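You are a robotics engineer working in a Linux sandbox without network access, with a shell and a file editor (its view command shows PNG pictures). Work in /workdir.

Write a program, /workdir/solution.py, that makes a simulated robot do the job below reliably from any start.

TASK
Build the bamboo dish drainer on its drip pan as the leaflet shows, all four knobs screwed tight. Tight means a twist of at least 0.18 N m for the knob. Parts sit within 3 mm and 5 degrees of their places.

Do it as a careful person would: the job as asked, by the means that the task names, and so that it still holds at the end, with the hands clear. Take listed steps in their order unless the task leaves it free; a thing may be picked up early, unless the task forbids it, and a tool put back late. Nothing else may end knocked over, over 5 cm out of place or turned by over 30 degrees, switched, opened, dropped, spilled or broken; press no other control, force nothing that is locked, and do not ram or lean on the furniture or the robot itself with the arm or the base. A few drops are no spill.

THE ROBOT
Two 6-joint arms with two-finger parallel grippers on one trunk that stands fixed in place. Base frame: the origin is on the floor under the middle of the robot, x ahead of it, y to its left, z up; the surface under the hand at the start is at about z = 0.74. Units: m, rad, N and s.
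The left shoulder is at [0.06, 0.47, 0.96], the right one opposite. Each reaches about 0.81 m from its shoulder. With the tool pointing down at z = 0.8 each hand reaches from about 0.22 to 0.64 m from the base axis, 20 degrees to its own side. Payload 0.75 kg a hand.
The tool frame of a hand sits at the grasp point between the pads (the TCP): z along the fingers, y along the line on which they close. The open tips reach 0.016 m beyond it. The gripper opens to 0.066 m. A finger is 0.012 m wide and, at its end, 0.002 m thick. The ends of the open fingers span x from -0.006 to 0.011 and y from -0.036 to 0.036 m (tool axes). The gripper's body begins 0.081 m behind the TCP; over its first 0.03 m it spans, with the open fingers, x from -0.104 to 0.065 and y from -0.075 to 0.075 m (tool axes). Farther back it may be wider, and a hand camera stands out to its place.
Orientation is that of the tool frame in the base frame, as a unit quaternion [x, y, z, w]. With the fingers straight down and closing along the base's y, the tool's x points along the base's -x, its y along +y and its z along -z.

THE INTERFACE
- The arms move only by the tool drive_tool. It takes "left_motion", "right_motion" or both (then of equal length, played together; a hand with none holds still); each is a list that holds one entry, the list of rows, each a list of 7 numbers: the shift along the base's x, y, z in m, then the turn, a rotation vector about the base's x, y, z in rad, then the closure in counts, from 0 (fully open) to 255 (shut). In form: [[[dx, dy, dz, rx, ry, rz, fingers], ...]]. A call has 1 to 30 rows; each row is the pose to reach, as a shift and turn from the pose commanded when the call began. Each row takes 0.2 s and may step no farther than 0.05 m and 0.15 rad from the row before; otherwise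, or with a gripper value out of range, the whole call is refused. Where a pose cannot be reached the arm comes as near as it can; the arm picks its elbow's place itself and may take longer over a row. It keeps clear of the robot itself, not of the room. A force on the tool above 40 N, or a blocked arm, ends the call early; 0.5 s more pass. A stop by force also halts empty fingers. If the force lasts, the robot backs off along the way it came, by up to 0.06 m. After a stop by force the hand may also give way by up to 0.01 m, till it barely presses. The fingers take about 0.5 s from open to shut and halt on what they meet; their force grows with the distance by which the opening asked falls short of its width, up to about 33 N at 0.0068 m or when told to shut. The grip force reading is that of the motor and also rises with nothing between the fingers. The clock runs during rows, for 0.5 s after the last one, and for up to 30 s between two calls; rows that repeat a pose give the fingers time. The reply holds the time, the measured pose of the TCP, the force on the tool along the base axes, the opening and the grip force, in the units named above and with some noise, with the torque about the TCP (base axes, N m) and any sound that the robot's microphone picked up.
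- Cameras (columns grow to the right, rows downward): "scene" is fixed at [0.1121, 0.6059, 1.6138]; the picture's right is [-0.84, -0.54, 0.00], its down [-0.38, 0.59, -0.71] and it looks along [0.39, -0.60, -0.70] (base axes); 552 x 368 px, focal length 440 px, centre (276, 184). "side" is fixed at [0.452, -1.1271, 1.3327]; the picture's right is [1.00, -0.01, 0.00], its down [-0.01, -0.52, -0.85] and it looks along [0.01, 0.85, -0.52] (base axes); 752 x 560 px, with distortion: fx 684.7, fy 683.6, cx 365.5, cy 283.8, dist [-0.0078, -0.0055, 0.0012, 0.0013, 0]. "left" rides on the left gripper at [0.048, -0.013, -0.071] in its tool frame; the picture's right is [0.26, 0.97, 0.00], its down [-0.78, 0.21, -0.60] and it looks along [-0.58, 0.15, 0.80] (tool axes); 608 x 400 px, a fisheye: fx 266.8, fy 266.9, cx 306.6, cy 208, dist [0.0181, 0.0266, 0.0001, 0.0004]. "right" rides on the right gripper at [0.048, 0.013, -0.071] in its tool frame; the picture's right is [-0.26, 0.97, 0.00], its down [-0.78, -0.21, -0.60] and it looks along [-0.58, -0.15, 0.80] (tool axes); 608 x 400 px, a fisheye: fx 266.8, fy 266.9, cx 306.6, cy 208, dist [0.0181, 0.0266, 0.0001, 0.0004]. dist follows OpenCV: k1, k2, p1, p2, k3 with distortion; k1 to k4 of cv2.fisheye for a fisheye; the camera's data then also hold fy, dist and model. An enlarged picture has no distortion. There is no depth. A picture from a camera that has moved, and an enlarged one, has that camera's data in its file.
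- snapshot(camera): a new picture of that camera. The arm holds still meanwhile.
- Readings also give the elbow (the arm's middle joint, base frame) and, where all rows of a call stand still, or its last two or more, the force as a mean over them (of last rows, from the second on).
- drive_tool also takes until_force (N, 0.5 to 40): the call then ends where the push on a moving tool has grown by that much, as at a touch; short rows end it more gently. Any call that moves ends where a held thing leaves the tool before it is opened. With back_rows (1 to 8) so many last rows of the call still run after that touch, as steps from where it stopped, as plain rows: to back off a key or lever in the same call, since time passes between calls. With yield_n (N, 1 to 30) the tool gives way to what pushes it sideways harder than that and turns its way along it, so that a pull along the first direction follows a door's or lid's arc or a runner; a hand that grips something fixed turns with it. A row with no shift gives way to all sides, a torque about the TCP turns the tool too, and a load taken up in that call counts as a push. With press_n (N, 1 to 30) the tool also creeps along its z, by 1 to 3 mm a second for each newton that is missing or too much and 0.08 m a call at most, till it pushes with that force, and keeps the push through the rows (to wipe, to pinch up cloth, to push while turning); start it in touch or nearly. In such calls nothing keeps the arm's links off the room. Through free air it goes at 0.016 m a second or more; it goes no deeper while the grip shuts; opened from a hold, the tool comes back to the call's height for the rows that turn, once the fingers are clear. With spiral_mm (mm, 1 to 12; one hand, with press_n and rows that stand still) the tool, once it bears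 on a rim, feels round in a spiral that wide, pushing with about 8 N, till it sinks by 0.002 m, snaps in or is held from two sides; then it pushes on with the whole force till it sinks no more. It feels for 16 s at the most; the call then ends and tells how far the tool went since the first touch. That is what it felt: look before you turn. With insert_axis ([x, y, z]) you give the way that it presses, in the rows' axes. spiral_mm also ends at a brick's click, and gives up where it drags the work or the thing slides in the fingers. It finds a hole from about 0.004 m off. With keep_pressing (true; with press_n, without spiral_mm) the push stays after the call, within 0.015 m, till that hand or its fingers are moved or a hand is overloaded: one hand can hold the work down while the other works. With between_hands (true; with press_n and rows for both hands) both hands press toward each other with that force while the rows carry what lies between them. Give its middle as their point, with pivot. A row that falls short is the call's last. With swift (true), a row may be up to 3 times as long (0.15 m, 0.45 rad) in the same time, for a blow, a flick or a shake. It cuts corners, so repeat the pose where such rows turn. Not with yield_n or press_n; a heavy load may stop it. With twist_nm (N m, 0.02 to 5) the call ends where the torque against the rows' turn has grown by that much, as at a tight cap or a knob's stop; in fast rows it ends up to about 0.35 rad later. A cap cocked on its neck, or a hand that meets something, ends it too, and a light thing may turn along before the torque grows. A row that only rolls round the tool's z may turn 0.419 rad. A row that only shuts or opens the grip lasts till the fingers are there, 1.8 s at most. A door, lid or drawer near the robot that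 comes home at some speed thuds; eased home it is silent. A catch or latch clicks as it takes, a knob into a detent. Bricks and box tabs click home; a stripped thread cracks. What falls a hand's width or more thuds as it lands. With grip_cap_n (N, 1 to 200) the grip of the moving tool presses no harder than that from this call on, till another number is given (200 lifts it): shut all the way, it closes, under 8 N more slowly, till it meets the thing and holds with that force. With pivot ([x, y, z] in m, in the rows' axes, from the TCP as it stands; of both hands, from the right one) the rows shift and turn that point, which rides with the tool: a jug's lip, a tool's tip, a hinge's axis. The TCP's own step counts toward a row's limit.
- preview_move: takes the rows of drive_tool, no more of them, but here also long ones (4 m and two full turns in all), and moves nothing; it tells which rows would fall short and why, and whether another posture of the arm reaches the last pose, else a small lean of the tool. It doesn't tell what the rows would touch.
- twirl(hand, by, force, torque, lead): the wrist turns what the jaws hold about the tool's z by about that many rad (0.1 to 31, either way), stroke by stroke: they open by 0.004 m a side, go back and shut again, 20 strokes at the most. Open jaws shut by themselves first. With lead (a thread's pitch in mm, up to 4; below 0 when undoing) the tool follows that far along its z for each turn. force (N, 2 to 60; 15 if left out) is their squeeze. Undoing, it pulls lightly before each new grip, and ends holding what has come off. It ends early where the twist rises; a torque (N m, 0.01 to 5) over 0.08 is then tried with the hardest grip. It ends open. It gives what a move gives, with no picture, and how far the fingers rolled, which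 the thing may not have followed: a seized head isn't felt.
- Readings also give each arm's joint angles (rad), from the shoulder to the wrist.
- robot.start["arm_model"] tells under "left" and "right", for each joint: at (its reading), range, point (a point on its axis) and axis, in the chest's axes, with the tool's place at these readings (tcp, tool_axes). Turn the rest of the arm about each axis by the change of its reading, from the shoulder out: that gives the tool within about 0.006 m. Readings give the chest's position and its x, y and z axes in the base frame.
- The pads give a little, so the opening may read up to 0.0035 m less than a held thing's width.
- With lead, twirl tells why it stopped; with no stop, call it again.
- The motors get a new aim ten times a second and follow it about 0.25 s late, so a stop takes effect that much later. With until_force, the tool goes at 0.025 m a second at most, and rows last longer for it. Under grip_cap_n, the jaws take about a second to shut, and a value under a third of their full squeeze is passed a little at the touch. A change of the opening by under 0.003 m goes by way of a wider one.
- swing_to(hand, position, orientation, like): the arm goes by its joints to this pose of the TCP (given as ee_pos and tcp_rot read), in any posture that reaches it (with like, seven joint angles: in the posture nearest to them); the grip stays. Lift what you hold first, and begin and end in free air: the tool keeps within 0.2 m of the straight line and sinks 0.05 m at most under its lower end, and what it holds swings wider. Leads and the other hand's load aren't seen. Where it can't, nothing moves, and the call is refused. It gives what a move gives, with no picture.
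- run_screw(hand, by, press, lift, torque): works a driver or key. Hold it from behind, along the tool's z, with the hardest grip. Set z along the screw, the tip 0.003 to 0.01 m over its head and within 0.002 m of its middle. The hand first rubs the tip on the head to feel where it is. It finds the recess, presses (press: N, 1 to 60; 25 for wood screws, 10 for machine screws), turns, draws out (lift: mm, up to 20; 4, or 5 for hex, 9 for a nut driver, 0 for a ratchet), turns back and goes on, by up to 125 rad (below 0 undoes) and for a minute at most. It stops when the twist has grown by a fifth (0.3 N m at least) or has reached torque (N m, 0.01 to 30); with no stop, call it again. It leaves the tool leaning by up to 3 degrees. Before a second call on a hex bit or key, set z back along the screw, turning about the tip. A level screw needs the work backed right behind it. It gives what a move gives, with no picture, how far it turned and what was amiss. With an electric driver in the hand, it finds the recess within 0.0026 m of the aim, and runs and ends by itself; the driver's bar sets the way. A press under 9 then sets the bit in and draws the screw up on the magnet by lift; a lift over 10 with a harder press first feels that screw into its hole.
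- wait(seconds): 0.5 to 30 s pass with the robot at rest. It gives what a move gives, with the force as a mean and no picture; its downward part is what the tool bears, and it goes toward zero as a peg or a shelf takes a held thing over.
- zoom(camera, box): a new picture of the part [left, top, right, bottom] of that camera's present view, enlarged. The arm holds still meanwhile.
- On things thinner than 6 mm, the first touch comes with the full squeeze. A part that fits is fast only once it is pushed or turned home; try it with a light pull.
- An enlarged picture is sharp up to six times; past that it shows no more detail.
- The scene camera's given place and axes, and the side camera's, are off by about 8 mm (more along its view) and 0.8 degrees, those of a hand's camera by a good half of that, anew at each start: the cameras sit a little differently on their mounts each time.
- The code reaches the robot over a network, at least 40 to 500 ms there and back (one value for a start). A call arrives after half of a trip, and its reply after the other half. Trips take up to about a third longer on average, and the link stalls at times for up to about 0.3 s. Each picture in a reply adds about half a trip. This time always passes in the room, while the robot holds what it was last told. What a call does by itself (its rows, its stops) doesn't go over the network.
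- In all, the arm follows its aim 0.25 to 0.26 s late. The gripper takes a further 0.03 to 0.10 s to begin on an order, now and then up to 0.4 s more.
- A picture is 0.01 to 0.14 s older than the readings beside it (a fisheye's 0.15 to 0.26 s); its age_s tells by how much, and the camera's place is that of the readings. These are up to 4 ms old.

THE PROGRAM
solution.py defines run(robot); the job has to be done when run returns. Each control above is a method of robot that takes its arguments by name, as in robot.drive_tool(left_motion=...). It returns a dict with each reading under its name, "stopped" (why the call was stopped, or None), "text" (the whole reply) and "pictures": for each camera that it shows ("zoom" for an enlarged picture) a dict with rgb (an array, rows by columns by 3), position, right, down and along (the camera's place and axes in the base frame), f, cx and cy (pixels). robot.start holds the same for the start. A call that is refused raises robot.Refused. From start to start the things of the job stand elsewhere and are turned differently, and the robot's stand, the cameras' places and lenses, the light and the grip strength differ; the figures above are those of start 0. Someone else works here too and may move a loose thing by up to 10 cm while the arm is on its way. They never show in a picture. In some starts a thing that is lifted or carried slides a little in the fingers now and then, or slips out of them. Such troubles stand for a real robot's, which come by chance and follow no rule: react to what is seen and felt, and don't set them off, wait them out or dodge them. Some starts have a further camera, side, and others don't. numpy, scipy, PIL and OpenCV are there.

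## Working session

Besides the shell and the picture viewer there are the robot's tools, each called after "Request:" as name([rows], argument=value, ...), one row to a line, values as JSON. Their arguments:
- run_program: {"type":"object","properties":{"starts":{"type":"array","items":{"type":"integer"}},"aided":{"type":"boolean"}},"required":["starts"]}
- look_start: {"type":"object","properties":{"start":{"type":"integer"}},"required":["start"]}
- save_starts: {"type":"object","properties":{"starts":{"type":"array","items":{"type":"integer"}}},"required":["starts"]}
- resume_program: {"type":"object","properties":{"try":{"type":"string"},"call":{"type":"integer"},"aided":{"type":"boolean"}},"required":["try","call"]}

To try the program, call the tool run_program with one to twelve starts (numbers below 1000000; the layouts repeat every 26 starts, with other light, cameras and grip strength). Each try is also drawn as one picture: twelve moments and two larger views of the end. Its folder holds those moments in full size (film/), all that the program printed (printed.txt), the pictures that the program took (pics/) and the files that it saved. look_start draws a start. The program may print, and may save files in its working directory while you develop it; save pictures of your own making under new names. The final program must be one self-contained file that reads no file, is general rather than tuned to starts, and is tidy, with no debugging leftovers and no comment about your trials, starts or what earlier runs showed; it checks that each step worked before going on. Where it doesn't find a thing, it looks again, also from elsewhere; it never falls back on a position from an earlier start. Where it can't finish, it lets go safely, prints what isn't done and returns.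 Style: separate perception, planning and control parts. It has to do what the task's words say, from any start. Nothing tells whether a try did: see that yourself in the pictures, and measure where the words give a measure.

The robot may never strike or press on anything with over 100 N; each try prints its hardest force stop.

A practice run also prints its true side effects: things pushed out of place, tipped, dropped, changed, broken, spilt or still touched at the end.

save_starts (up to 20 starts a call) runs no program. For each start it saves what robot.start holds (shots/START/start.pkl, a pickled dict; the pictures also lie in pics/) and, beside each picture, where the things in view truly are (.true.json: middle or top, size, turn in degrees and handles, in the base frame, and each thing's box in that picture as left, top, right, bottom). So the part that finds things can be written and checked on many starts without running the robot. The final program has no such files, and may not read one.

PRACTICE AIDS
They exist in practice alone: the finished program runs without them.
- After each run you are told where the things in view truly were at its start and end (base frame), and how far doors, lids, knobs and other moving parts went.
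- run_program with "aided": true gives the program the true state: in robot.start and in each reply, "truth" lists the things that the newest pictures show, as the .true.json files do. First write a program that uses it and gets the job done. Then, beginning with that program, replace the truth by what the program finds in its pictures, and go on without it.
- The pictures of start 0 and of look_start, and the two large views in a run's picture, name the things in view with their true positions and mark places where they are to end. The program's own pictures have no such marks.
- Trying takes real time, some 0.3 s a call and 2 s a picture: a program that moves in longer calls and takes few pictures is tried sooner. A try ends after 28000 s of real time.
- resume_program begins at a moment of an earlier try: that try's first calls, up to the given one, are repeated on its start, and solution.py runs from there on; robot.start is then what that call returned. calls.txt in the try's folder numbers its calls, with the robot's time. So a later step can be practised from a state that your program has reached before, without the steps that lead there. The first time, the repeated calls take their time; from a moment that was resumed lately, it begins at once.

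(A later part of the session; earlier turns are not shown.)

```bash
cd /workdir && sed -n 400,760p src/d_perception.py
```

```text
        camera = view.linkage.twists(size, view.joints)
        camera[:, play_slots] = adjoint(view.linkage.pose(view.joints))
        camera[:, view.linkage.slots[12:]] = adjoint(view.pose())
        return [part.twists(size) - camera for part, _ in outline.groups]

    def correct(self, step, views, play_slots):
        for linkage in self.linkages:
            linkage.errors = linkage.errors + step[linkage.slots]
        for part in self.located():
            part.local = part.local @ small_pose(step[part.slots])
        for view, slots in zip(views, play_slots):
            view.play = view.play + step[slots]

    def fit(self, views, parts, reaches=(40, 8), offset=None):
        """Fits the estimate to the edges in the views and returns each part's evidence.

        Each round looks for edges as far off as the estimate is in doubt, within its reach in
        pixels. The offset is how far the estimate already lies from the prior's mean.
        """
        known = len(self.covariance)
        size = known + 6 * len(views)
        play_slots = np.arange(known, size).reshape(-1, 6)
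        prior = np.diag(np.r_[np.zeros(known), np.tile(View.PLAY ** 2, len(views))])
        prior[:known, :known] = self.covariance
        total = np.r_[np.zeros(known) if offset is None else offset, np.zeros(size - known)]
        for view in views:
            view.play = np.zeros(6)
        for limit in reaches:
            scenery = self.solids()
            batches = []
            for view, slots in zip(views, play_slots):
                outline = Outline(view, parts, scenery)
                if not outline.groups:
                    continue
                twists = self.relative_twists(outline, slots, size)
                reach = np.zeros(len(outline.rows))
                for (_, group), twist in zip(outline.groups, twists):
                    levers = outline.levers[group]
                    reach[group] = 3 * np.sqrt(abs((levers @ (twist @ prior @ twist.T) * levers).sum(1)))
                reach = np.minimum(reach + 4 * outline.noise() + 1, limit)
                outline.search(reach)
                batches.append((outline, twists, reach))
            for narrowing in (1.0, 0.6, 0.35, 0.2, 0.1, 0.05) if limit > 8 else (0.5, 0.25, 0.1):
                information, pull = np.zeros((size, size)), np.zeros(size)
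                for outline, twists, reach in batches:
                    noise = outline.noise()
                    offsets, weights = outline.residuals(np.maximum(narrowing * reach, 2 * noise))
                    blocks = []
                    for (_, group), twist in zip(outline.groups, twists):
                        levers = outline.levers[group]
                        weighted = levers.T * weights[group] / noise[group] ** 2 / (1 + len(group) / 40)
                        blocks.append(weighted @ levers @ twist)
                        pull += twist.T @ (weighted @ offsets[group])
                    information += np.vstack(twists).T @ np.vstack(blocks)
                system = np.eye(size) + prior @ information
                step = np.linalg.solve(system, prior @ pull - total)
                total += step
                self.correct(step, views, play_slots)
                for outline, _, _ in batches:
                    outline.locate()
        posterior = np.linalg.solve(system, prior)[:known, :known]
        self.covariance = (posterior + posterior.T) / 2
        outlines = [outline for outline, _, _ in batches]
        for outline in outlines:
            outline.residuals(2 * outline.noise())
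        TRACE("fit", outlines)
        return {part: weigh_evidence(part, outlines) for part in parts}

    def observe(self, views, parts=None, **options):
        """Like fit, but a part that the views don't bear out has no say in the estimate."""
        parts = self.located() if parts is None else parts
        saved = self.save()
        evidence = self.fit(views, parts, **options)
        sound = [part for part in parts if evidence[part].share >= 0.4 or not evidence[part].points]
        if len(sound) < len(parts):
            self.restore(saved)
            evidence.update(self.fit(views, sound, **options))
        return evidence

    def recapture(self, part, views, share):
        """Seeks a better fit than this share for a part, from first guesses far out where it is most in doubt."""
        saved, block = self.save(), np.ix_(part.slots, part.slots)
        scale = np.repeat((1, part.kind.high.max()), 3)
        variances, axes = np.linalg.eigh(self.covariance[block] * np.outer(scale, scale))
        ways = (axes * np.sqrt(abs(variances))).T[:2:-1] / scale
        best = part.local
        for guess in [np.zeros(6)] + [size * way for size in (2.5, -2.5, 6, -6) for way in ways]:
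            part.local = part.local @ small_pose(guess)
            self.covariance[block] *= 4
            evidence = pooled(self.fit(views, self.group(part), (100, 30, 8)).values())
            TRACE("recapture", part, guess, evidence)
            if evidence.confirms and evidence.share > share:
                share, best = evidence.share, part.local
            self.restore(saved)
            if share > 0.78:
                break
        part.local = best

    def update(self, views, doubtful):
        """Like observe, but those of the doubtful parts that fit badly are sought farther afield."""
        saved = self.save()
        evidence = self.observe(views)
        for part in doubtful:
            found = pooled([evidence[each] for each in self.group(part)])
            if found.points >= 12 and found.share < 0.62:
                self.restore(saved)
                self.recapture(part, views, found.share + 0.1)
                saved = self.save()
                evidence = self.observe(views)
        return evidence


# ======================================================================================
# Perception: finding parts
# ======================================================================================

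class Chart:
    """What the views show just above the table, as seen from above: a share for each material."""

    CELL = 0.002
    LOW, HIGH = np.array([0.0, -1.1]), np.array([1.1, 0.9])
    SHAPE = tuple(((HIGH - LOW) / CELL).round().astype(int).tolist())

    def __init__(self, views, masked=(), height=0.008):
        xs, ys = (np.float32(low + self.CELL * np.arange(count)) for low, count in zip(self.LOW, self.SHAPE))
        sums = np.zeros((len(xs) * len(ys), len(MATERIALS)), np.float32)
        for view in views:
            camera = view.pose()
            lens = np.array([[view.focal, 0, view.centre[0]], [0, view.focal, view.centre[1]], Z])
            corner = np.r_[self.LOW, TABLE + height] - camera[:3, 3]
            warp = lens @ camera[:3, :3].T @ np.stack([Y * self.CELL, X * self.CELL, corner], 1)
            colours, free = (cv2.warpPerspective(image, warp, self.SHAPE[::-1], flags=cv2.WARP_INVERSE_MAP | 1)
                             for image in (view.colours, self.unmasked(view, camera, [*masked, *view.robot_solids()])))
            dx, dy = xs[:, None] - camera[0, 3], ys - camera[1, 3]
            steep = corner[2] ** 2 / (dx ** 2 + dy ** 2 + corner[2] ** 2)
            ahead = dx * camera[0, 2] + dy * camera[1, 2] + corner[2] * camera[2, 2] > 0
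            cells = np.flatnonzero((free > 0) & ahead & (steep > 0.25))
            fits = likeness(colours.reshape(-1, 3)[cells]) ** 3 + 1e-30
            fits[:, MATERIALS.index("hole")] = 0
            fits *= (steep.ravel()[cells] ** 2 / fits.sum(1))[:, None]
            fits[:, ROBOT] = 0
            sums[cells] += fits
        self.seen = sums.sum(1) > 0.04
        self.shares = sums / np.maximum(sums.sum(1), 0.04)[:, None]

    @classmethod
    def cells(cls, points):
        """The rows and the columns under these points."""
        return tuple(np.clip(((points[..., k] - cls.LOW[k]) / cls.CELL + 0.5).astype(int), 0, cls.SHAPE[k] - 1)
                     for k in (0, 1))

    @classmethod
    def cells_under(cls, corners):
        """The rows and the columns under the convex hull of these points."""
        rows, columns = cls.cells(corners)
        mask = np.zeros((np.ptp(rows) + 1, np.ptp(columns) + 1), np.uint8)
        cv2.fillConvexPoly(mask, cv2.convexHull(np.int32(np.c_[columns - columns.min(), rows - rows.min()])), 1)
        return tuple(np.nonzero(mask) + np.array([[rows.min()], [columns.min()]]))

    @staticmethod
    def unmasked(view, camera, masked):
        free = np.ones(view.size[::-1], np.uint8)
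        for solid, frame in masked:
            points = np.linspace(solid.edges[:, 0], solid.edges[:, 1], 12 if solid.material == "robot" else 2)
            pixels, depth = view.project(transform(frame, points), camera)
            if (depth > 0.01).sum() > 2:
                cv2.fillConvexPoly(free, cv2.convexHull(pixels[depth > 0.01].round().astype(np.int32)), 0)
        return cv2.erode(free, np.ones((3, 3)))

    def layer(self, materials, unseen):
        shares = self.shares[:, [MATERIALS.index(material) for material in materials]].sum(1)
        return np.where(self.seen, shares, np.float32(unseen)).reshape(self.SHAPE)

    @classmethod
    def stencil(cls, kind, rest):
        """Cells, from a lying part's middle, that it covers and that lie just around it."""
        mask = np.zeros((200, 200), np.uint8)
        for solid in kind.solids:
            cells = transform(rest, solid.corners)[:, 1::-1] / cls.CELL + 100
            cv2.fillConvexPoly(mask, cv2.convexHull(cells.round().astype(np.int32)), 1)
        inner = cv2.erode(mask, np.ones((3, 3))) > cv2.erode(mask, np.ones((15, 15)))
        ring = cv2.dilate(mask, np.ones((11, 11))) > cv2.dilate(mask, np.ones((7, 7)))
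        cells = [np.argwhere(area) - 100 for area in (inner, ring)]
        return [np.random.default_rng(0).permutation(area)[:80] for area in cells]

    def candidates(self, kind, rest, materials, count, least):
        """The likeliest (score, pose) pairs of a part that lies in this rest."""
        layer = self.layer(materials, 0.3)
        inner, ring = self.stencil(kind, rest)
        margin = int(length(ring).max()) + 3
        core = min(int((kind.high - kind.low)[:2].min() / self.CELL / 2), 25)
        seeds = np.argwhere(cv2.blur(layer, (core, core))[margin:-margin:2, margin:-margin:2] > 0.5) * 2 + margin
        if not len(seeds):
            return []
        yaws = np.linspace(0, 2 * np.pi, 2 * margin, endpoint=False)
        flat, stride = layer.ravel(), np.array([self.SHAPE[1], 1])
        turns = turn(Z, yaws)[:, :2, :2].transpose(0, 2, 1)
        inner, ring = ((cells @ turns).round().astype(int) @ stride for cells in (inner, ring))
        starts = seeds @ stride
        rough = sum(flat[starts[:, None] + inner[:, k]] - flat[starts[:, None] + ring[:, k]] for k in range(10))
        seed, yaw = np.unravel_index(np.argsort(-rough, axis=None)[:8000], rough.shape)
        scores = (flat[starts[seed, None] + inner[yaw]].mean(1) - flat[starts[seed, None] + ring[yaw]].mean(1))
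        places = self.LOW + seeds[seed] * self.CELL
        extent = abs(transform(rest, kind.corners)[:, :2]).max(0) + 0.008
        found = []
        while len(found) < count and scores.max() > least:
            best = scores.argmax()
            frame = flat_pose(*places[best], yaws[yaw[best]])
            found.append((scores[best], frame))
            scores[(abs((places - places[best]) @ frame[:2, :2]) < extent).all(1)] = 0
        return found


def rail_kind(frame, views):
    """Which of the two rails has its peg holes where the views are darker."""
    lightness = np.zeros(2)
    for view in views:
        for index, holes in enumerate((LONG_PEG_HOLES, SHORT_PEG_HOLES)):
            pixels, _ = view.project(transform(frame, [np.array([x, 0, RAIL_TOP]) * MM for x in holes]), view.pose())
            colours = sample(view.colours, pixels[None])[0]
            shown = view.contains(pixels) & (likeness(colours).argmax(1) != ROBOT)
            lightness[index] += (colours[shown, 0] - 65).sum()
    return RAILS[lightness.argmin()]


def try_pose(scene, part, frame, views):
    """How well the views bear out a part near this pose, and the pose that fits them best."""
    saved = scene.save()
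    scene.put(part, None, frame, lying(0.004, 0.04))
    evidence = scene.fit(views, scene.group(part), (10, 4))
    frame = part.pose()
    plausible = evidence[part].confirms and (part.kind not in RAILS or rail_kind(frame, views) is part.kind)
    scene.restore(saved)
    return np.mean([item.share for item in evidence.values() if item.points >= 12]) if plausible else 0.0, frame


def best_views(views, point, count):
    """The views that show a point from most nearly above."""
    rated = []
    for view in views:
        camera = view.pose()
        pixel, depth = view.project(point, camera)
        ray = (point - camera[:3, 3])[None]
        if depth > 0 and view.contains(pixel) and cast(view.robot_solids(), camera[:3, 3], ray)[0][0] > 1:
            rated.append((unit(ray)[0, 2], view))
    return [view for _, view in sorted(rated, key=lambda item: item[0])[:count]]


def find_parts(scene, views, parts, least=0.55):
    """Looks in the views for those of the parts whose place is unknown, and returns the ones found."""
    missing = [part for part in parts if part.local is None]
    if not missing:
        return []
    chart = Chart(views, scene.solids())
    leads = []
    for kind in dict.fromkeys(part.kind for part in missing):
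        count = sum(part.kind is kind for part in missing) + 2
        materials = {"block": ("block", "bamboo"), "rail": ("rail", "knob", "block"), "knob": ("rail", "knob")}.get(
            kind.material, (kind.material,))
        rest = kind.rests[0]
        leads += [(score, kind, rest, frame) for score, frame in chart.candidates(kind, rest, materials, count, least)]
    found = []
    for _, kind, rest, frame in sorted(leads, key=lambda lead: (lead[1] is KNOB, -lead[0])):
        part = next((part for part in missing if part.kind is kind and part.local is None), None)
        middle = transform(frame @ rest, kind.middle)
        if part is None or cast(scene.solids(), middle + Z, -Z[None])[0][0] < 1:
            continue
        witnesses = best_views(views, middle, 2)
        spins = (0, np.pi) if kind in (FRAME, BLOCK) else (0,)
        trials = [try_pose(scene, part, frame @ turn(Z, spin) @ rest, witnesses) for spin in spins]
        score, frame = max(trials, key=lambda trial: trial[0])
        TRACE("lead", kind.name, _, middle, [trial[0] for trial in trials])
        if score > 0.6:
            scene.put(part, None, frame, lying(0.02, 0.1))
            found.append(part)
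    return found and found + find_parts(scene, views, missing, least)


def map_alone(scene, views):
    """Learns one arm's errors from its own views; returns the kinds and places of what it saw.

    The views are taken in one by one, and again in another order if they end up at odds.
    """
    blank, trials = scene.save(), []
    for first in np.roll(range(len(views)), -1):
        scene.restore(blank)
        for view in views[first:] + views[:first]:
            for part, evidence in scene.observe([view], reaches=(24, 10, 5)).items():
                if evidence.refutes and part.parent is None:
                    scene.lose(part)
            if find_parts(scene, [view], scene.parts):
                scene.observe([view], reaches=(10, 5))
        shares = [item.share for item in scene.fit(views, scene.lying(), (6,)).values()]
        trials.append((sum(shares) - len(shares) / 2, scene.save()))
        TRACE("alone", shares)
        if len(shares) > 7 and np.mean(shares) > 0.8:
            break
    scene.restore(max(trials, key=lambda trial: trial[0])[1])
    seen = [(part.kind, complex(*part.middle()[:2])) for part in scene.lying()]
    for part in scene.lying():
        scene.lose(part)
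    return seen


def calibrate(scene, views):
    """Learns the arms' errors and finds the parts, from views of both hands; tells whether that worked.

    Each hand first makes a map of its own, since the two disagree by centimetres until their
    errors are known. The maps are laid over each other, then all views are fitted together.
    """
    first, second = (map_alone(scene, [view for view in views if view.linkage is linkage])
                     for linkage in scene.linkages)
    pairs = np.array([(a, b) for kind, a in first for other, b in second if kind is other and abs(a - b) < 0.09])
    if len(pairs) < 3:
        return False
    gaps = pairs[:, 0] - pairs[:, 1]
    agree = abs(gaps - gaps[:, None]) < 0.012
    pairs = pairs[agree[agree.sum(1).argmax()]]
    means = pairs.mean(0)
    yaw = np.angle(((pairs[:, 0] - means[0]) * np.conj(pairs[:, 1] - means[1])).sum() + 1e-3)
    linkage = scene.linkages[1]
    shoulder = complex(*linkage.base()[:2, 3])
    move = means[0] + (shoulder - means[1]) * np.exp(1j * yaw) - shoulder
    linkage.errors[[0, 6, 7]] += yaw, move.real, move.imag
    find_parts(scene, views, scene.parts)
    scene.start_afresh()
    offset = np.zeros(len(scene.covariance))
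    for linkage in scene.linkages:
        offset[linkage.slots] = linkage.errors
    evidence = scene.observe(views, reaches=(14, 8, 4), offset=offset)
    late = find_parts(scene, views, scene.parts)
    if late:
        evidence.update(scene.observe(views, late, reaches=(8, 4)))
    TRACE("calibrated", evidence)
    return len(evidence) > 10 and np.mean([item.share for item in evidence.values()]) > 0.7


def map_surroundings(scene, views):
    """Finds the table's edges, and marks the leaflet behind the pan and the robot's own stand as things to avoid."""
    layer = Chart(views, height=0).layer(("table",), 0)
    rows, columns = Chart.cells(np.vstack([transform(part.pose(), part.kind.corners) for part in scene.located()]))
    row, _ = Chart.cells(scene.pan.middle())

    def run_of_table(profile, least):
        return np.argmax(np.r_[profile, 0] < least)

    near = rows.min() - run_of_table(layer[rows.min()::-1, columns.min():columns.max()].mean(1), 0.5)
    across = layer[near + 5:row + 30].mean(0)
    right = columns.min() - run_of_table(across[columns.min()::-1], 0.6)
    left = columns.max() + run_of_table(across[columns.max():], 0.75)
    far = transform(scene.pan.pose(), PAN.corners)[:, 0].max() + 0.01
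    scene.table = Chart.LOW + np.array([(near, right), (row, left)]) * Chart.CELL
    scene.table[1, 0] = far
    leaflet = Solid(box((0, 300), (-300, 300), (0,)) + box((200, 300), (-300, 300), (330,)), "steel")
    stand = Solid(box((-100, 170), (-620, 620), (0, 100)), "robot")
    scene.fixtures = [(leaflet, shift([far, scene.pan.middle()[1], TABLE])), (stand, shift(TABLE * Z))]
```

```bash
cd /workdir && cat src/e_space.py
```

```text
# ======================================================================================
# Planning: room to move
# ======================================================================================

FINGER_CLOUD, HAND_CLOUD = cloud([FINGER], 0.007), cloud(HAND, 0.018)


def hand_cloud(gap):
    finger = FINGER_CLOUD + Y * gap / 2
    return np.vstack([finger, finger * (1, -1, 1), HAND_CLOUD])


class Relief:
    """The height of the table and of what stands on it, with a narrow and with a wide margin."""

    def __init__(self, solids):
        heights = np.full(Chart.SHAPE, TABLE, np.float32)
        for solid, frame in solids:
            rows, columns = Chart.cells_under(transform(frame, solid.corners))
            normals = solid.planes[:, :3] @ frame[:3, :3].T
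            roofs = np.c_[normals, solid.planes[:, 3] - normals @ frame[:3, 3]][normals[:, 2] > 0.2]
            places = Chart.LOW + np.c_[rows, columns] * Chart.CELL
            tops = (-(places @ roofs[:, :2].T + roofs[:, 3]) / roofs[:, 2]).min(1)
            heights[rows, columns] = np.maximum(heights[rows, columns], tops)
        self.layers = np.stack([cv2.dilate(heights, np.ones((3, 3))), cv2.dilate(heights, np.ones((11, 11))) + 0.006])

    def clearance(self, points, wide):
        """How high the lowest of the points is above the relief; wide tells which margin holds for each."""
        return (points[..., 2] - self.layers[(wide, *Chart.cells(points))]).min(-1)


def hand_balls(gap):
    """Centres and radii of balls that cover the hand."""
    fingers = [(2, side * (gap / MM / 2 + y), z, radius) for side in (-1, 1)
               for y, z, radius in ((2, 10, 7), (6, -4, 13), (10, -22, 20), (13, -50, 28))]
    balls = np.array(fingers + [(0, -55, -85, 32), (0, 0, -85, 32), (0, 55, -85, 32), (42, 0, -85, 33), (-95, 0, -116, 40),
                                (-55, 0, -116, 40), (-5, 0, -125, 45), (-5, 0, -175, 45)]) * MM
    return balls[:, :3], balls[:, 3]


class Space:
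    """Tells where an arm, with its load, has room: above the relief and away from the other arm."""

    def __init__(self, scene, linkage, ahead=()):
        self.linkage = linkage
        self.loads = {each: np.zeros((0, 3)) for each in scene.linkages}
        carried = [part for part in scene.parts if part.parent in scene.linkages]
        self.loads.update({part.parent: transform(part.local, part.kind.cloud) for part in carried})
        self.points = np.vstack([hand_cloud(linkage.gap), self.loads[linkage]])
        self.relief = Relief(scene.solids(carried) + scene.fixtures)
        other = scene.other(linkage)
        self.other_balls = self.balls(other, np.array([other.joints, *ahead]))

    def balls(self, linkage, postures):
        frames = linkage.frames(postures)
        (centres, radii), load = hand_balls(linkage.gap), self.loads[linkage][::5]
        forearm = np.linspace(frames[:, 2, :3, 3], frames[:, 3, :3, 3], 7, axis=1)
        return (np.concatenate([transform(frames[:, -1], np.vstack([centres, load])), forearm], 1),
                np.r_[radii, [0.003] * len(load), [0.05] * 7])

    def separation(self, postures):
        (centres, radii), (other_centres, other_radii) = self.balls(self.linkage, postures), self.other_balls
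        apart = cdist(centres.reshape(-1, 3), other_centres.reshape(-1, 3)) - np.tile(other_radii, len(other_centres))
        return (apart.min(1).reshape(len(postures), -1) - radii).min(1)

    def clearance(self, postures):
        above = self.relief.clearance(transform(self.linkage.pose(postures), self.points), 1)
        return np.minimum(above, self.separation(postures))

    def headroom(self, tool, least):
        """The least height above a pose at which the hand and its load are free to travel, as far as it is in reach."""
        heights = np.arange(least, 0.16, 0.005)
        tools = shift(np.outer(heights, Z)) @ tool
        last = np.r_[self.linkage.slack(tools[1:]) < -0.2, True]
        return heights[np.argmax(last | (self.relief.clearance(transform(tools, self.points), 1) > 0.008))]

    def raised(self, joints, height):
        """The posture with the hand so much higher, and drawn in as far as the arm's length demands."""
        tool = self.linkage.pose(joints)
        wrist = transform(tool, -WRIST_TO_TOOL * Z) - self.linkage.shoulder
        spare = np.sqrt(max(max(length(wrist), 0.595) ** 2 - (wrist[2] + height) ** 2, 0.04)) - length(wrist[:2])
        return self.linkage.solve(shift(height * Z + min(spare, 0) * unit(wrist * (1, 1, 0))) @ tool)

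    def detours(self, start, goal):
        """Lists of postures by way of which a path may lead, the plainest first."""
        def ends(heights):
            return [np.clip(self.raised(joints, height), np.minimum(JOINT_LOW, joints), np.maximum(JOINT_HIGH, joints))
                    for joints, height in zip((start, goal), heights)]

        yield from map(ends, sorted(itertools.product((0, 0.04, 0.08, 0.14, 0.22), repeat=2), key=sum))
        chance = np.random.default_rng(0)
        for spread in np.linspace(0.2, 0.8, 80):
            first, last = ends(chance.uniform(0, 0.15, 2))
            middle = (first + last) / 2 + chance.normal(0, spread, 6) * (0.5, 0.5, 0.5, 1, 1, 1) - (0, spread / 2, 0, 0, 0, 0)
            yield [first, np.clip(middle, JOINT_LOW, JOINT_HIGH), last]

    def path(self, goal):
        """A clear path of postures from where the arm is to the goal, or None."""
        start = self.linkage.joints
        best = -0.012, None
        for detour in self.detours(start, goal) if self.separation(goal[None])[0] > -0.005 else ():
            path = np.vstack([start] + [
                np.linspace(a, b, int((abs(a - b) / (0.03, 0.03, 0.04, 0.08, 0.08, 0.1)).max() + 1.99))[1:]
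                for a, b in itertools.pairwise([start, *detour, goal])] + [goal])
            places, room = self.linkage.pose(path)[:, :3, 3], self.clearance(path)
            wanted = np.minimum(*(room[end] + length(places - places[end]) / 4 for end in (0, -1)))
            spare = (room - np.minimum(wanted - 0.003, 0.02)).min()
            if spare > best[0]:
                best = spare, path[1:]
            if spare > 0:
                break
        return best[1]


# ======================================================================================
# Planning: where to look from
# ======================================================================================

LENS_FOCAL, LENS_CENTRE, LENS_SIZE = 270.0, np.array([305.0, 204.0]), np.array([608, 400])


def lens_pixels(cameras, points):
    """Roughly where points show in a hand camera's fisheye picture."""
    local = transform(inverse(cameras), points)
    angles = np.arctan2(length(local[..., :2]), local[..., 2])
    return LENS_CENTRE + LENS_FOCAL * angles[..., None] * unit(local[..., :2])


def outlooks(linkage, count=20000):
    """A stock of postures in which the hand is over the table."""
    postures = np.random.default_rng(0).uniform((-0.6, -0.7, 0.55, -1.5, 0.35, -2.8), (1.35, 1.1, 2.4, 1.5, 2.0, 2.8), (count, 6))
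    postures[:, 0] *= -linkage.side
    tools = linkage.pose(postures)
    return postures[(abs(tools[:, 2, 3] - TABLE - 0.24) < 0.16) & (tools[:, 0, 3] > 0.24) & (tools[:, 2, 2] < -0.1)]


def visible(linkage, postures, points, solids):
    """The camera's places in these postures, and which of the points it sees from each."""
    tools = linkage.pose(postures)
    cameras = tools @ linkage.mount()
    eyes, lens = cameras[:, :3, 3], linkage.mount()[:3, 3]
    shown = length((lens_pixels(cameras, points) - LENS_CENTRE) / (240, 175)) < 1
    fingers = [(solid, inverse(linkage.pose()) @ frame) for solid, frame in linkage.solids(None, linkage.gap, True)]
    shown[shown] = cast(fingers, lens, transform(inverse(tools), points)[shown] - lens)[0] > 1
    for point, column in zip(points, shown.T):
        column[column.copy()] = cast(solids, point, eyes[column] - point)[0] > 1
    return eyes, shown


def viewpoints(space, postures, points, solids, earlier=()):
    """Clear postures, best first, for locating the points, given the camera places of earlier looks."""
    def information(eyes):
        rays = points - np.reshape(eyes, (-1, 1, 3))
        across = np.eye(3) - unit(rays)[..., None] * unit(rays)[..., None, :]
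        return across / np.maximum(length(rays), 0.17)[..., None, None] ** 2

    linkage = space.linkage
    postures = np.vstack([linkage.joints, postures])
    eyes, shown = visible(linkage, postures, points, solids)
    shown &= unit(eyes[:, None] - points)[..., 2] > 0.35
    total = information(eyes) * shown[..., None, None] + information(earlier).sum(0) + 1.5 * np.eye(3)
    doubt = np.sqrt(np.diagonal(np.linalg.inv(total), axis1=2, axis2=3) @ (1, 1, 0.5)).mean(1)
    cost = np.log(doubt) + 0.04 * abs(postures - linkage.joints).max(1)
    for index in np.argsort(cost)[:300]:
        if shown[index].any() and space.clearance(postures[index, None])[0] > 0.035:
            yield postures[index]
```

```bash
cd /workdir && cat src/f_grasps.py
```

```text
# ======================================================================================
# Planning: grasps
# ======================================================================================

OPENING = 0.012
APPROACH = 0.045


def grasps_at(point, facing, depth, width, tilts, cost=0.0):
    """(tool pose, width, cost) of grasps about a point, given in millimetres.

    Untilted, they come down the z axis of facing and close along its y axis; the tips reach depth below the point.
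    """
    result = []
    for tilt, flip in itertools.product(np.radians(tilts), (0, np.pi)):
        beyond = np.clip((depth - 4.5 * abs(np.sin(tilt))) / max(np.cos(tilt), 0.1), 0, depth) * MM
        tool = (shift(np.array(point) * MM) @ facing @ turn(Y, np.pi + tilt) @ turn(Z, flip)
                @ shift([-FINGER_MIDDLE * bool(tilt), 0, beyond - FINGER_TIP]))
        result.append((tool, width * MM, cost + tilt ** 2))
    return result


class Grasps:
    """Ways to hold a part: for each, the tool's poses in the part's frame, one for each of the part's spins."""

    def __init__(self, spins, grasps):
        tools, self.widths, self.costs = map(np.array, zip(*grasps))
        self.tools = spins @ tools[:, None]

    @cached_property
    def balls(self):
        return np.concatenate([transform(tools, hand_balls(width + OPENING)[0])
                               for tools, width in zip(self.tools, self.widths)])

    @cached_property
    def mutual_room(self):
        return self.leave_room(self)

    def leave_room(self, others):
        """Which of these grasps leave room for which of the others, by a second hand."""
        radii = hand_balls(0)[1]
        free = np.ones((len(self.balls), len(others.balls)), bool)
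        for a, b in itertools.product(range(len(radii)), repeat=2):
            free &= cdist(self.balls[:, a], others.balls[:, b]) > 1.3 * (radii[a] + radii[b])
        return free


def bar_grasps(width, height):
    result = []
    for x, quarter in itertools.product(range(0, 91, 30), range(4)):
        across, down = (height, width) if quarter % 2 else (width, height)
        result += grasps_at((x, 0, height / 2), turn(X, quarter * np.pi / 2), down / 2 - 2.5, across,
                            range(-36, 37, 12), (x / 80) ** 2)
    return result


def frame_grasps():
    result = []
    for roll in (-12, 0, 12):
        result += grasps_at((SOCKET_Y, 0, 70), turn(Z, np.radians(90 + roll)), 8 - abs(roll) / 6, 20,
                            (-60, -52, -45, 45, 52, 60), abs(roll) / 12)
    for x, side in itertools.product((15, 45), (-1, 1)):
        result += grasps_at((x, 0, 41.9), turn(X, side * np.pi / 2), 7, 20.8, range(-36, 37, 12), x / 100)
    return result


def peg_grasps(height):
    return (grasps_at((0, 0, height - 22), np.eye(4), 8, 13, (0, 15, 30))
            + grasps_at((0, 0, height - 22), np.eye(4), 4.6, 13, (45, 55, 65, 90))
            + grasps_at((0, 0, 22), np.eye(4), 4.6, 13, (90, 120), 0.5))


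def knob_grasps():
    return (grasps_at((0, 0, 8), np.eye(4), 5, 27.8, (0, 18, 36))
            + grasps_at((0, 0, 7), turn(X, np.pi), 5, 27.8, (0, 18, 36)))


GRASPS = {kind: Grasps(kind.spins, grasps) for kind, grasps in (
    (FRAME, frame_grasps()), (SLAT, bar_grasps(12, 16)), (LONG_RAIL, bar_grasps(22, 14)),
    (SHORT_RAIL, bar_grasps(22, 14)), (KNOB, knob_grasps()), (LONG_PEG, peg_grasps(113)), (SHORT_PEG, peg_grasps(78)))}


def hand_is_clear(relief, tools, width, allowance=0.0):
    points = hand_cloud(width + OPENING)
    wide = (points[:, 2] < -0.06).astype(int)
    return np.concatenate([relief.clearance(transform(some, points), wide)
                           for some in np.array_split(tools, len(tools) // 500 + 1)]) > -allowance


def strain(linkage, tools, allowance=0.0):
    """A cost for working at these tool poses, which grows near the joints' limits and is infinite out of reach."""
    costs = np.full(tools.shape[:-2], np.inf)
    near = length(tools[..., :3, 3] - WRIST_TO_TOOL * tools[..., :3, 2] - linkage.shoulder) < 0.61
    near &= tools[..., 2, 2] < 0.1
    slack = np.minimum(linkage.slack(tools[near]), linkage.slack(shift(APPROACH * Z) @ tools[near]))
    costs[near] = np.where(slack > -allowance, 0.6 * np.exp(-np.maximum(slack, 0) / 0.12), np.inf)
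    return costs


def grasp_costs(linkage, relief, frames, grasps, lenient=False):
    """The cost of each grasp and spin on a part in each of the poses, infinite where it can't be made."""
    tools = frames[:, None, None] @ grasps.tools
    costs = strain(linkage, tools, 0.045 * lenient)
    for width in np.unique(grasps.widths):
        chosen = np.isfinite(costs) & (grasps.widths == width)[:, None]
        costs[chosen] += np.where(hand_is_clear(relief, tools[chosen], width, 0.0025 * lenient), 0, np.inf)
    return costs + grasps.costs[:, None] / 2


def unfit_to_seat(kind, grasps):
    """A knob can only be screwed on by a hand that holds it along its axis."""
    tools = grasps.tools[:, 0]
    askew = (tools[:, 2, 2] > -0.995) | (length(tools[:, :2, 3] + 0.01 * tools[:, :2, 2]) > 0.003)
    return np.where(askew & (kind is KNOB), np.inf, 0)[:, None]


def least(costs):
    """The least of an array of costs, and its index."""
    return (costs.min(), np.unravel_index(costs.argmin(), costs.shape)) if costs.size else (np.inf, None)


# ======================================================================================
# Planning: how a part gets to its goal
# ======================================================================================

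REGRASP_COST, HANDOVER_COST, SLIDE_COST, CLEARING_COST = 2.0, 2.0, 2.5, 2.5


@dataclass
class Hold:
    """A hand's grasp: the tool's pose in the part's frame, and the width between the fingers."""
    linkage: Linkage
    tool: np.ndarray
    width: float


@dataclass
class Leg:
    """Where a held part is carried next: to one of the goals, to the other hand's hold, or else onto the table."""
    cost: float
    frame: np.ndarray = None
    goal: int = None
    taker: Hold = None


def on_table(scene, points, margin):
    low, high = scene.table
    return ((points[..., :2] > low + margin) & (points[..., :2] < high - (0, margin))).all((-1, -2))


def table_spots(scene, relief, kind, count=160):
    """Poses in which a part can be put aside."""
    if kind in PEGS:
        taken = np.array([part.local[:2, 3] for part in scene.parts if part.parent is scene.block] + [(1, 1)])
        return np.reshape([scene.block.pose() @ local for _, local in PEGS_IN_BLOCK
                           if scene.block.located and length(taken - local[:2, 3]).min() > 0.01], (-1, 4, 4))
    x, y, yaw = np.random.default_rng(0).uniform((*scene.table[0], 0), (*scene.table[1], 2 * np.pi), (6000, 3)).T
    frames = flat_pose(x, y, yaw) @ kind.rests[0]
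    frames = frames[on_table(scene, transform(frames, kind.bounds), 0.035)]
    points = transform(frames, kind.cloud[::2]) * (1, 1, 0) + (TABLE + 0.007) * Z
    return frames[relief.clearance(points, 1) > 0][:count]


def meeting_poses(scene, kind):
    """Poses above the table, midway between the arms, in which a part can change hands."""
    cube = pose(Rotation.create_group("O").as_matrix())
    turns = np.concatenate([turn(axis, np.pi / 4) @ cube for axis in (0 * X, X, Y, Z)]) @ shift(-kind.middle)
    x = max(scene.table[0, 0] + 0.09, 0.38)
    return np.concatenate([shift([x, 0, TABLE + height]) @ turns for height in (0.17, 0.28)])


class Router:
    """Finds the cheapest way of a part to one of its goal poses: in one grasp, or regrasped on the table or in the air."""

    def __init__(self, scene, part, goals, fees, seating):
        self.scene, self.part, self.goals, self.seating = scene, part, goals, seating
        self.fees = np.reshape(fees, (-1, 1, 1))
        self.grasps = GRASPS[part.kind]
        self.relief = Relief(scene.solids([part]) + scene.fixtures)
        self.to_go = {linkage: self.goal_costs(linkage, self.grasps).min((0, 2), initial=np.inf)
                      for linkage in scene.linkages}
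        self.spots = self.meetings = self.from_spots = self.from_meetings = None

    def goal_costs(self, linkage, grasps, lenient=False):
        costs = grasp_costs(linkage, self.relief, self.goals, grasps, lenient) + self.fees
        return costs + unfit_to_seat(self.part.kind, grasps) if self.seating else costs

    def allow_regrasps(self):
        self.spots = table_spots(self.scene, self.relief, self.part.kind)
        self.meetings = meeting_poses(self.scene, self.part.kind)
        hands = self.scene.linkages
        at_spots, at_meetings = ({hand: grasp_costs(hand, self.relief, frames, self.grasps) for hand in hands}
                                 for frames in (self.spots, self.meetings))
        for _ in range(3):
            self.from_spots = REGRASP_COST + np.min(
                [(at_spots[hand].min(2) + self.to_go[hand]).min(1) for hand in hands], 0)
            self.from_meetings = {hand: at_meetings[hand] + self.to_go[hand][:, None] + HANDOVER_COST
                                  + self.meetings[:, 2, 3, None, None] - TABLE for hand in hands}
            for hand in hands:
                by_table = (at_spots[hand].min(2) + self.from_spots[:, None]).min(0, initial=np.inf)
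                by_air = (at_meetings[hand] + self.takeovers(hand, self.grasps, self.grasps.mutual_room)).min((0, 2))
                self.to_go[hand] = np.min([self.to_go[hand], by_table, by_air], 0)

    def takeovers(self, giver, grasps, room):
        """For each meeting and grasp of the giver, the least cost from there on for the other hand."""
        onward = self.from_meetings[self.scene.other(giver)].reshape(len(self.meetings), -1)
        costs = [np.where(room[:, np.isfinite(row)], row[np.isfinite(row)], np.inf).min(1, initial=np.inf)
                 for row in onward]
        return np.reshape(costs, (-1, *grasps.tools.shape[:2]))

    def pick(self):
        """The cost of the whole way, and the hold with which it begins."""
        best = np.inf, None
        for linkage in self.scene.linkages:
            costs = grasp_costs(linkage, self.relief, self.part.pose()[None], self.grasps)[0]
            cost, index = least(costs + self.to_go[linkage][:, None])
            if cost < best[0]:
                best = cost, Hold(linkage, self.grasps.tools[index], self.grasps.widths[index[0]])
        return best

    def leg(self):
        """The next leg for the part as it now sits in the hand."""
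        hand, spins = self.part.parent, self.part.kind.spins
        held = Grasps(spins, [(inverse(self.part.local), hand.gap + 0.0015, 0)])
        cost, index = least(self.goal_costs(hand, held, True))
        if np.isfinite(cost):
            return Leg(cost, self.goals[index[0]] @ spins[index[2]], goal=index[0])
        if self.spots is None:
            self.allow_regrasps()
        best = Leg(np.inf)
        cost, index = least(grasp_costs(hand, self.relief, self.spots, held, True) + self.from_spots[:, None, None])
        if cost < best.cost:
            best = Leg(cost, self.spots[index[0]] @ spins[index[2]])
        room, taker = held.leave_room(self.grasps), self.scene.other(hand)
        cost, index = least(grasp_costs(hand, self.relief, self.meetings, held, True) + self.takeovers(hand, held, room))
        if cost < best.cost:
            onward = self.from_meetings[taker][index[0]]
            _, grasp = least(np.where(room[index[2]].reshape(onward.shape), onward, np.inf))
            hold = Hold(taker, inverse(spins[index[2]]) @ self.grasps.tools[grasp], self.grasps.widths[grasp[0]])
            best = Leg(cost, self.meetings[index[0]] @ spins[index[2]], taker=hold)
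        return best


@dataclass
class Fitting:
    """A part on its way into a seat; local is its ideal pose on the pan."""
    scene: Scene
    part: Part
    seat: Seat
    local: np.ndarray

    @classmethod
    def of_seated(cls, scene, part):
        ideals = part.seat.local @ part.kind.spins
        return cls(scene, part, part.seat, max(ideals, key=lambda ideal: np.trace(inverse(ideal) @ part.local)))

    def goal(self):
        """Where the part must go to mate with the bearing parts as they truly stand."""
        keys = transform(self.local, self.seat.keys) + self.seat.entry * Z
        bearers = [part for part in self.scene.parts if part.seat and part.kind is self.seat.bearer]
        mates = keys.copy()
        for mate in mates if bearers else ():
            bearer = min(bearers, key=lambda part: length(part.local[:2, 3] - mate[:2]))
            moved = bearer.local @ inverse(Fitting.of_seated(self.scene, bearer).local)
            mate[:2] = transform(moved, mate)[:2]
        yaw = np.cross(unit(keys[-1] - keys[0]), unit(mates[-1] - mates[0]))[2]
        return self.scene.pan.pose() @ displaced(self.local, np.r_[(mates - keys).mean(0), yaw * Z])

    def tool(self, height):
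        return shift(height * Z) @ self.goal() @ inverse(self.part.local)

    def mates(self):
        return transform(self.goal(), self.seat.keys) + self.seat.entry * Z

    def offsets(self):
        return transform(self.part.pose(), self.seat.keys) - transform(self.goal(), self.seat.keys)

    def is_feasible(self):
        linkage, tool = self.part.parent, self.tool(self.depth())[None]
        relief = Relief(self.scene.solids([self.part]))
        return np.isfinite(strain(linkage, tool, 0.1)[0]) and hand_is_clear(relief, tool, linkage.gap, 0.004)[0]

    def depth(self):
        """How high above its place the part is due to rest: a knob goes no farther than its thread until it is turned."""
        return THREAD * MM * (self.part.kind is KNOB and not self.part.tight)

    def has_entered(self):
        heights = self.offsets()[:, 2] - self.depth()
        return heights.min() < 0.0025 and heights.max() < max(self.seat.entry - self.depth(), 0.005) / 2

    def is_home(self):
        offsets = self.offsets()
        return (abs(offsets[:, 2] - self.depth() / 2).max() < 0.0022 + self.depth() / 2
                and length(offsets[:, :2]).max() < 0.004 and length(self.part.pose()[:2, 2]) < 0.15)

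    def area(self):
        """Points that span what a picture of the fitting should show."""
        around = np.array(box((-0.03, 0.03), (-0.03, 0.03), (-0.04, 0)))
        return np.vstack([transform(self.part.pose(), self.part.kind.bounds), *(mate + around for mate in self.mates())])


def screwing_tool(fitting, linkage):
    """The upright tool over a knob's stud, its tips just clear of the rail and its wrist wound right back."""
    joints = linkage.solve(pose(rotation(np.pi * Y), fitting.goal()[:3, 3] + (FINGER_TIP + 0.0045) * Z))
    return linkage.pose(np.r_[joints[:5], JOINT_LOW[5]])


def screwing_hand(scene, knob):
    """The hand that best reaches a knob on its stud, or None."""
    costs = [strain(linkage, pose(rotation(np.pi * Y), knob.middle() + 0.012 * Z) @ KNOB.spins, 0.1).min()
             for linkage in scene.linkages]
    return scene.linkages[np.argmin(costs)] if np.isfinite(min(costs)) else None


def seating_router(scene, part, seats):
    """Goals of the wrong kind cost infinitely much."""
    goals = scene.pan.pose() @ np.array([seat.local for seat in seats])
    return Router(scene, part, goals, [0 if seat.kind is part.kind else np.inf for seat in seats], True)


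def clearing_router(scene, part, sweep):
    """Routes a part out of the pan's way, and if it can out of the strip in which the pan is likely to move later."""
    tray = Solid(box((-165, 165), (-135, 135), (0, 2)), "steel")
    relief = Relief(scene.solids([part]) + scene.fixtures + [(tray, frame) for frame in sweep])
    goals = table_spots(scene, relief, part.kind, 300)
    points = transform(goals, part.kind.cloud[::4])
    in_strip = ((points[..., 0] < scene.table[0, 0] + 0.27) & (points[..., 1] < 0.3)
                & (points[..., 1] > scene.block.middle()[1])).any(1)
    return Router(scene, part, goals, in_strip + length(goals[:, :3, 3] - part.middle()), False)


def best_pick(routers):
    """Of several parts' routers the one with the cheapest way, with its first hold; None where there is no way."""
    for regrasping in (False, True):
        ranked = []
        for router in routers:
            if regrasping:
                router.allow_regrasps()
            ranked.append((*router.pick(), router))
            if regrasping and ranked[-1][0] < 2 * HANDOVER_COST:
                break
        cost, hold, router = min(ranked, key=lambda item: item[0], default=(np.inf, None, None))
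        if np.isfinite(cost):
            return router, hold
    return None


# ======================================================================================
# Planning: where the pan should stand
# ======================================================================================

@dataclass
class Slide:
    """A move of the pan over the table: the hold on it, and its poses on the way."""
    hold: Hold
    sweep: np.ndarray

    def blockers(self, scene):
        return [part for part, blocks in obstructions(scene, self.sweep).items() if blocks]


def pan_grasps(scene):
    """Ways to hold the pan by the topmost of what stands on it."""
    built = [part for part in scene.parts if part.seat]
    grasps = []
    for y in SIDES:
        if any(part.kind in RAILS and part.local[1, 3] * y > 0 for part in built):
            for x in range(-80, 81, 40):
                grasps += grasps_at((x, y, DECK - 7), np.eye(4), 7, 22, range(-45, 46, 15))
            continue
        for x, facing in itertools.product(ENDS, KNOB.spins):
            if any(part.kind is FRAME and part.local[0, 3] * x > 0 for part in built):
                grasps += grasps_at((x, y, PAN_FLOOR + 74), facing, 8, 20, (0, 20, 40))
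            else:
                grasps += grasps_at((x, y, 21), facing, 6, 30, (0, 20, 36))
    return Grasps(np.eye(4)[None], grasps)


def clear_on_pan(scene, local, grasps):
    """The tool's poses in the pan's frame for the grasps on a part there, and which of them have room."""
    relief = Relief([(solid, part.pose()) for part in scene.group(scene.pan) for solid in part.kind.solids])
    tools = local @ grasps.tools
    return tools, np.array([hand_is_clear(relief, scene.pan.pose() @ spins, width)
                            for spins, width in zip(tools, grasps.widths)])


def work_costs(scene, stations, seats, parts):
    """Roughly what it costs to fill each of the seats with the pan at each of the stations."""
    result = np.full((len(seats), len(stations)), np.inf)
    for linkage, kind in itertools.product(scene.linkages, {seat.kind for seat in seats}):
        grasps = GRASPS[kind]
        fetching = np.full(len(grasps.costs), HANDOVER_COST + 0.8)
        for part in (part for part in parts if part.kind is kind):
            relief = Relief(scene.solids([part]))
            fetching = np.minimum(fetching, grasp_costs(linkage, relief, part.pose()[None], grasps)[0].min(1))
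        base = (fetching + grasps.costs / 2)[:, None] + unfit_to_seat(kind, grasps) + np.zeros(len(kind.spins))
        for row, seat in zip(result, seats):
            if seat.kind is kind:
                tools, clear = clear_on_pan(scene, seat.local, grasps)
                clear &= np.isfinite(base) & (tools[..., 2, 2] < -0.3)
                costs = strain(linkage, stations[:, None] @ tools[clear], -0.04) + base[clear]
                np.minimum(row, costs.min(1, initial=np.inf), out=row)
    return result


def touches_pan(frames, part, margin):
    """For a stack of the pan's poses, whether it comes within the margin of the part."""
    points = transform(inverse(frames), transform(part.pose(), part.kind.cloud[::3]))
    return (abs(points[..., :2]) < PAN.high[:2] + margin).all(-1).any(-1)


def obstructions(scene, sweeps):
    """For each part that lies on the table, whether it is in the way of the pan's sweeps."""
    return {part: touches_pan(sweeps[..., 1:, :, :], part, 0.006).any(-1) | touches_pan(sweeps[..., -1, :, :], part, 0.015)
            for part in scene.located() if part.parent is None and part.kind in GRASPS}


def plan_slide(scene, seats, parts, home_yaw, forced):
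    """The slide that makes filling the seats cheapest, or None where the pan had better stay or can't be moved."""
    here = scene.pan.pose()
    start = np.array([*here[:2, 3], home_yaw + wrap(heading(here) - home_yaw)])
    stations = []
    for yaw in home_yaw + np.radians((-20, -10, 0, 10, 20)):
        nearest = scene.table[0, 0] + 0.006 - transform(turn(Z, yaw), PAN.corners)[:, 0].min()
        stations += itertools.product(np.arange(nearest, start[0] + 0.03, 0.03), np.arange(-0.36, 0.37, 0.03), [yaw])
    stations = np.array([start] + stations)
    sweeps = flat_pose(*np.linspace(start, stations, 9).T)
    usable = on_table(scene, transform(sweeps[:, -1], PAN.corners), 0)
    usable &= ~touches_pan(sweeps[:, 2:], scene.block, 0.02).any(1)
    usable &= abs(stations - start) @ (1, 1, 0.2) > 0.025
    usable[0] = True
    sweeps, moves = sweeps[usable], stations[usable] - start

    blocked = sum(obstructions(scene, sweeps).values())
    grasps = pan_grasps(scene)
    tools, clear = clear_on_pan(scene, np.eye(4), grasps)
    tools, widths, fees = tools[clear], grasps.widths[clear[:, 0]], grasps.costs[clear[:, 0]]
    levers = (here @ tools)[:, :2, 3] - start[:2]
    fees = fees + 5 * abs(unit(moves[:, :2]) @ (levers[:, ::-1] * (1, -1)).T)
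    holding = np.stack([strain(linkage, sweeps[:, ::4, None] @ tools).max(1) + fees for linkage in scene.linkages], 1)
    moving = SLIDE_COST + holding.min((1, 2)) + CLEARING_COST * blocked + abs(moves) @ (0, 2, 2)
    moving[0] = np.inf if forced else 0
    work = work_costs(scene, sweeps[:, -1], seats, parts)
    total = moving + np.minimum(work, SLIDE_COST + HANDOVER_COST).sum(0) + 20 * moves[:, 0]
    cost, (station,) = least(np.where(np.isfinite(work).any(0), total, np.inf))
    if station == 0 or np.isinf(cost):
        return None
    _, (hand, grasp) = least(holding[station])
    return Slide(Hold(scene.linkages[hand], tools[grasp], widths[grasp]), sweeps[station])
```

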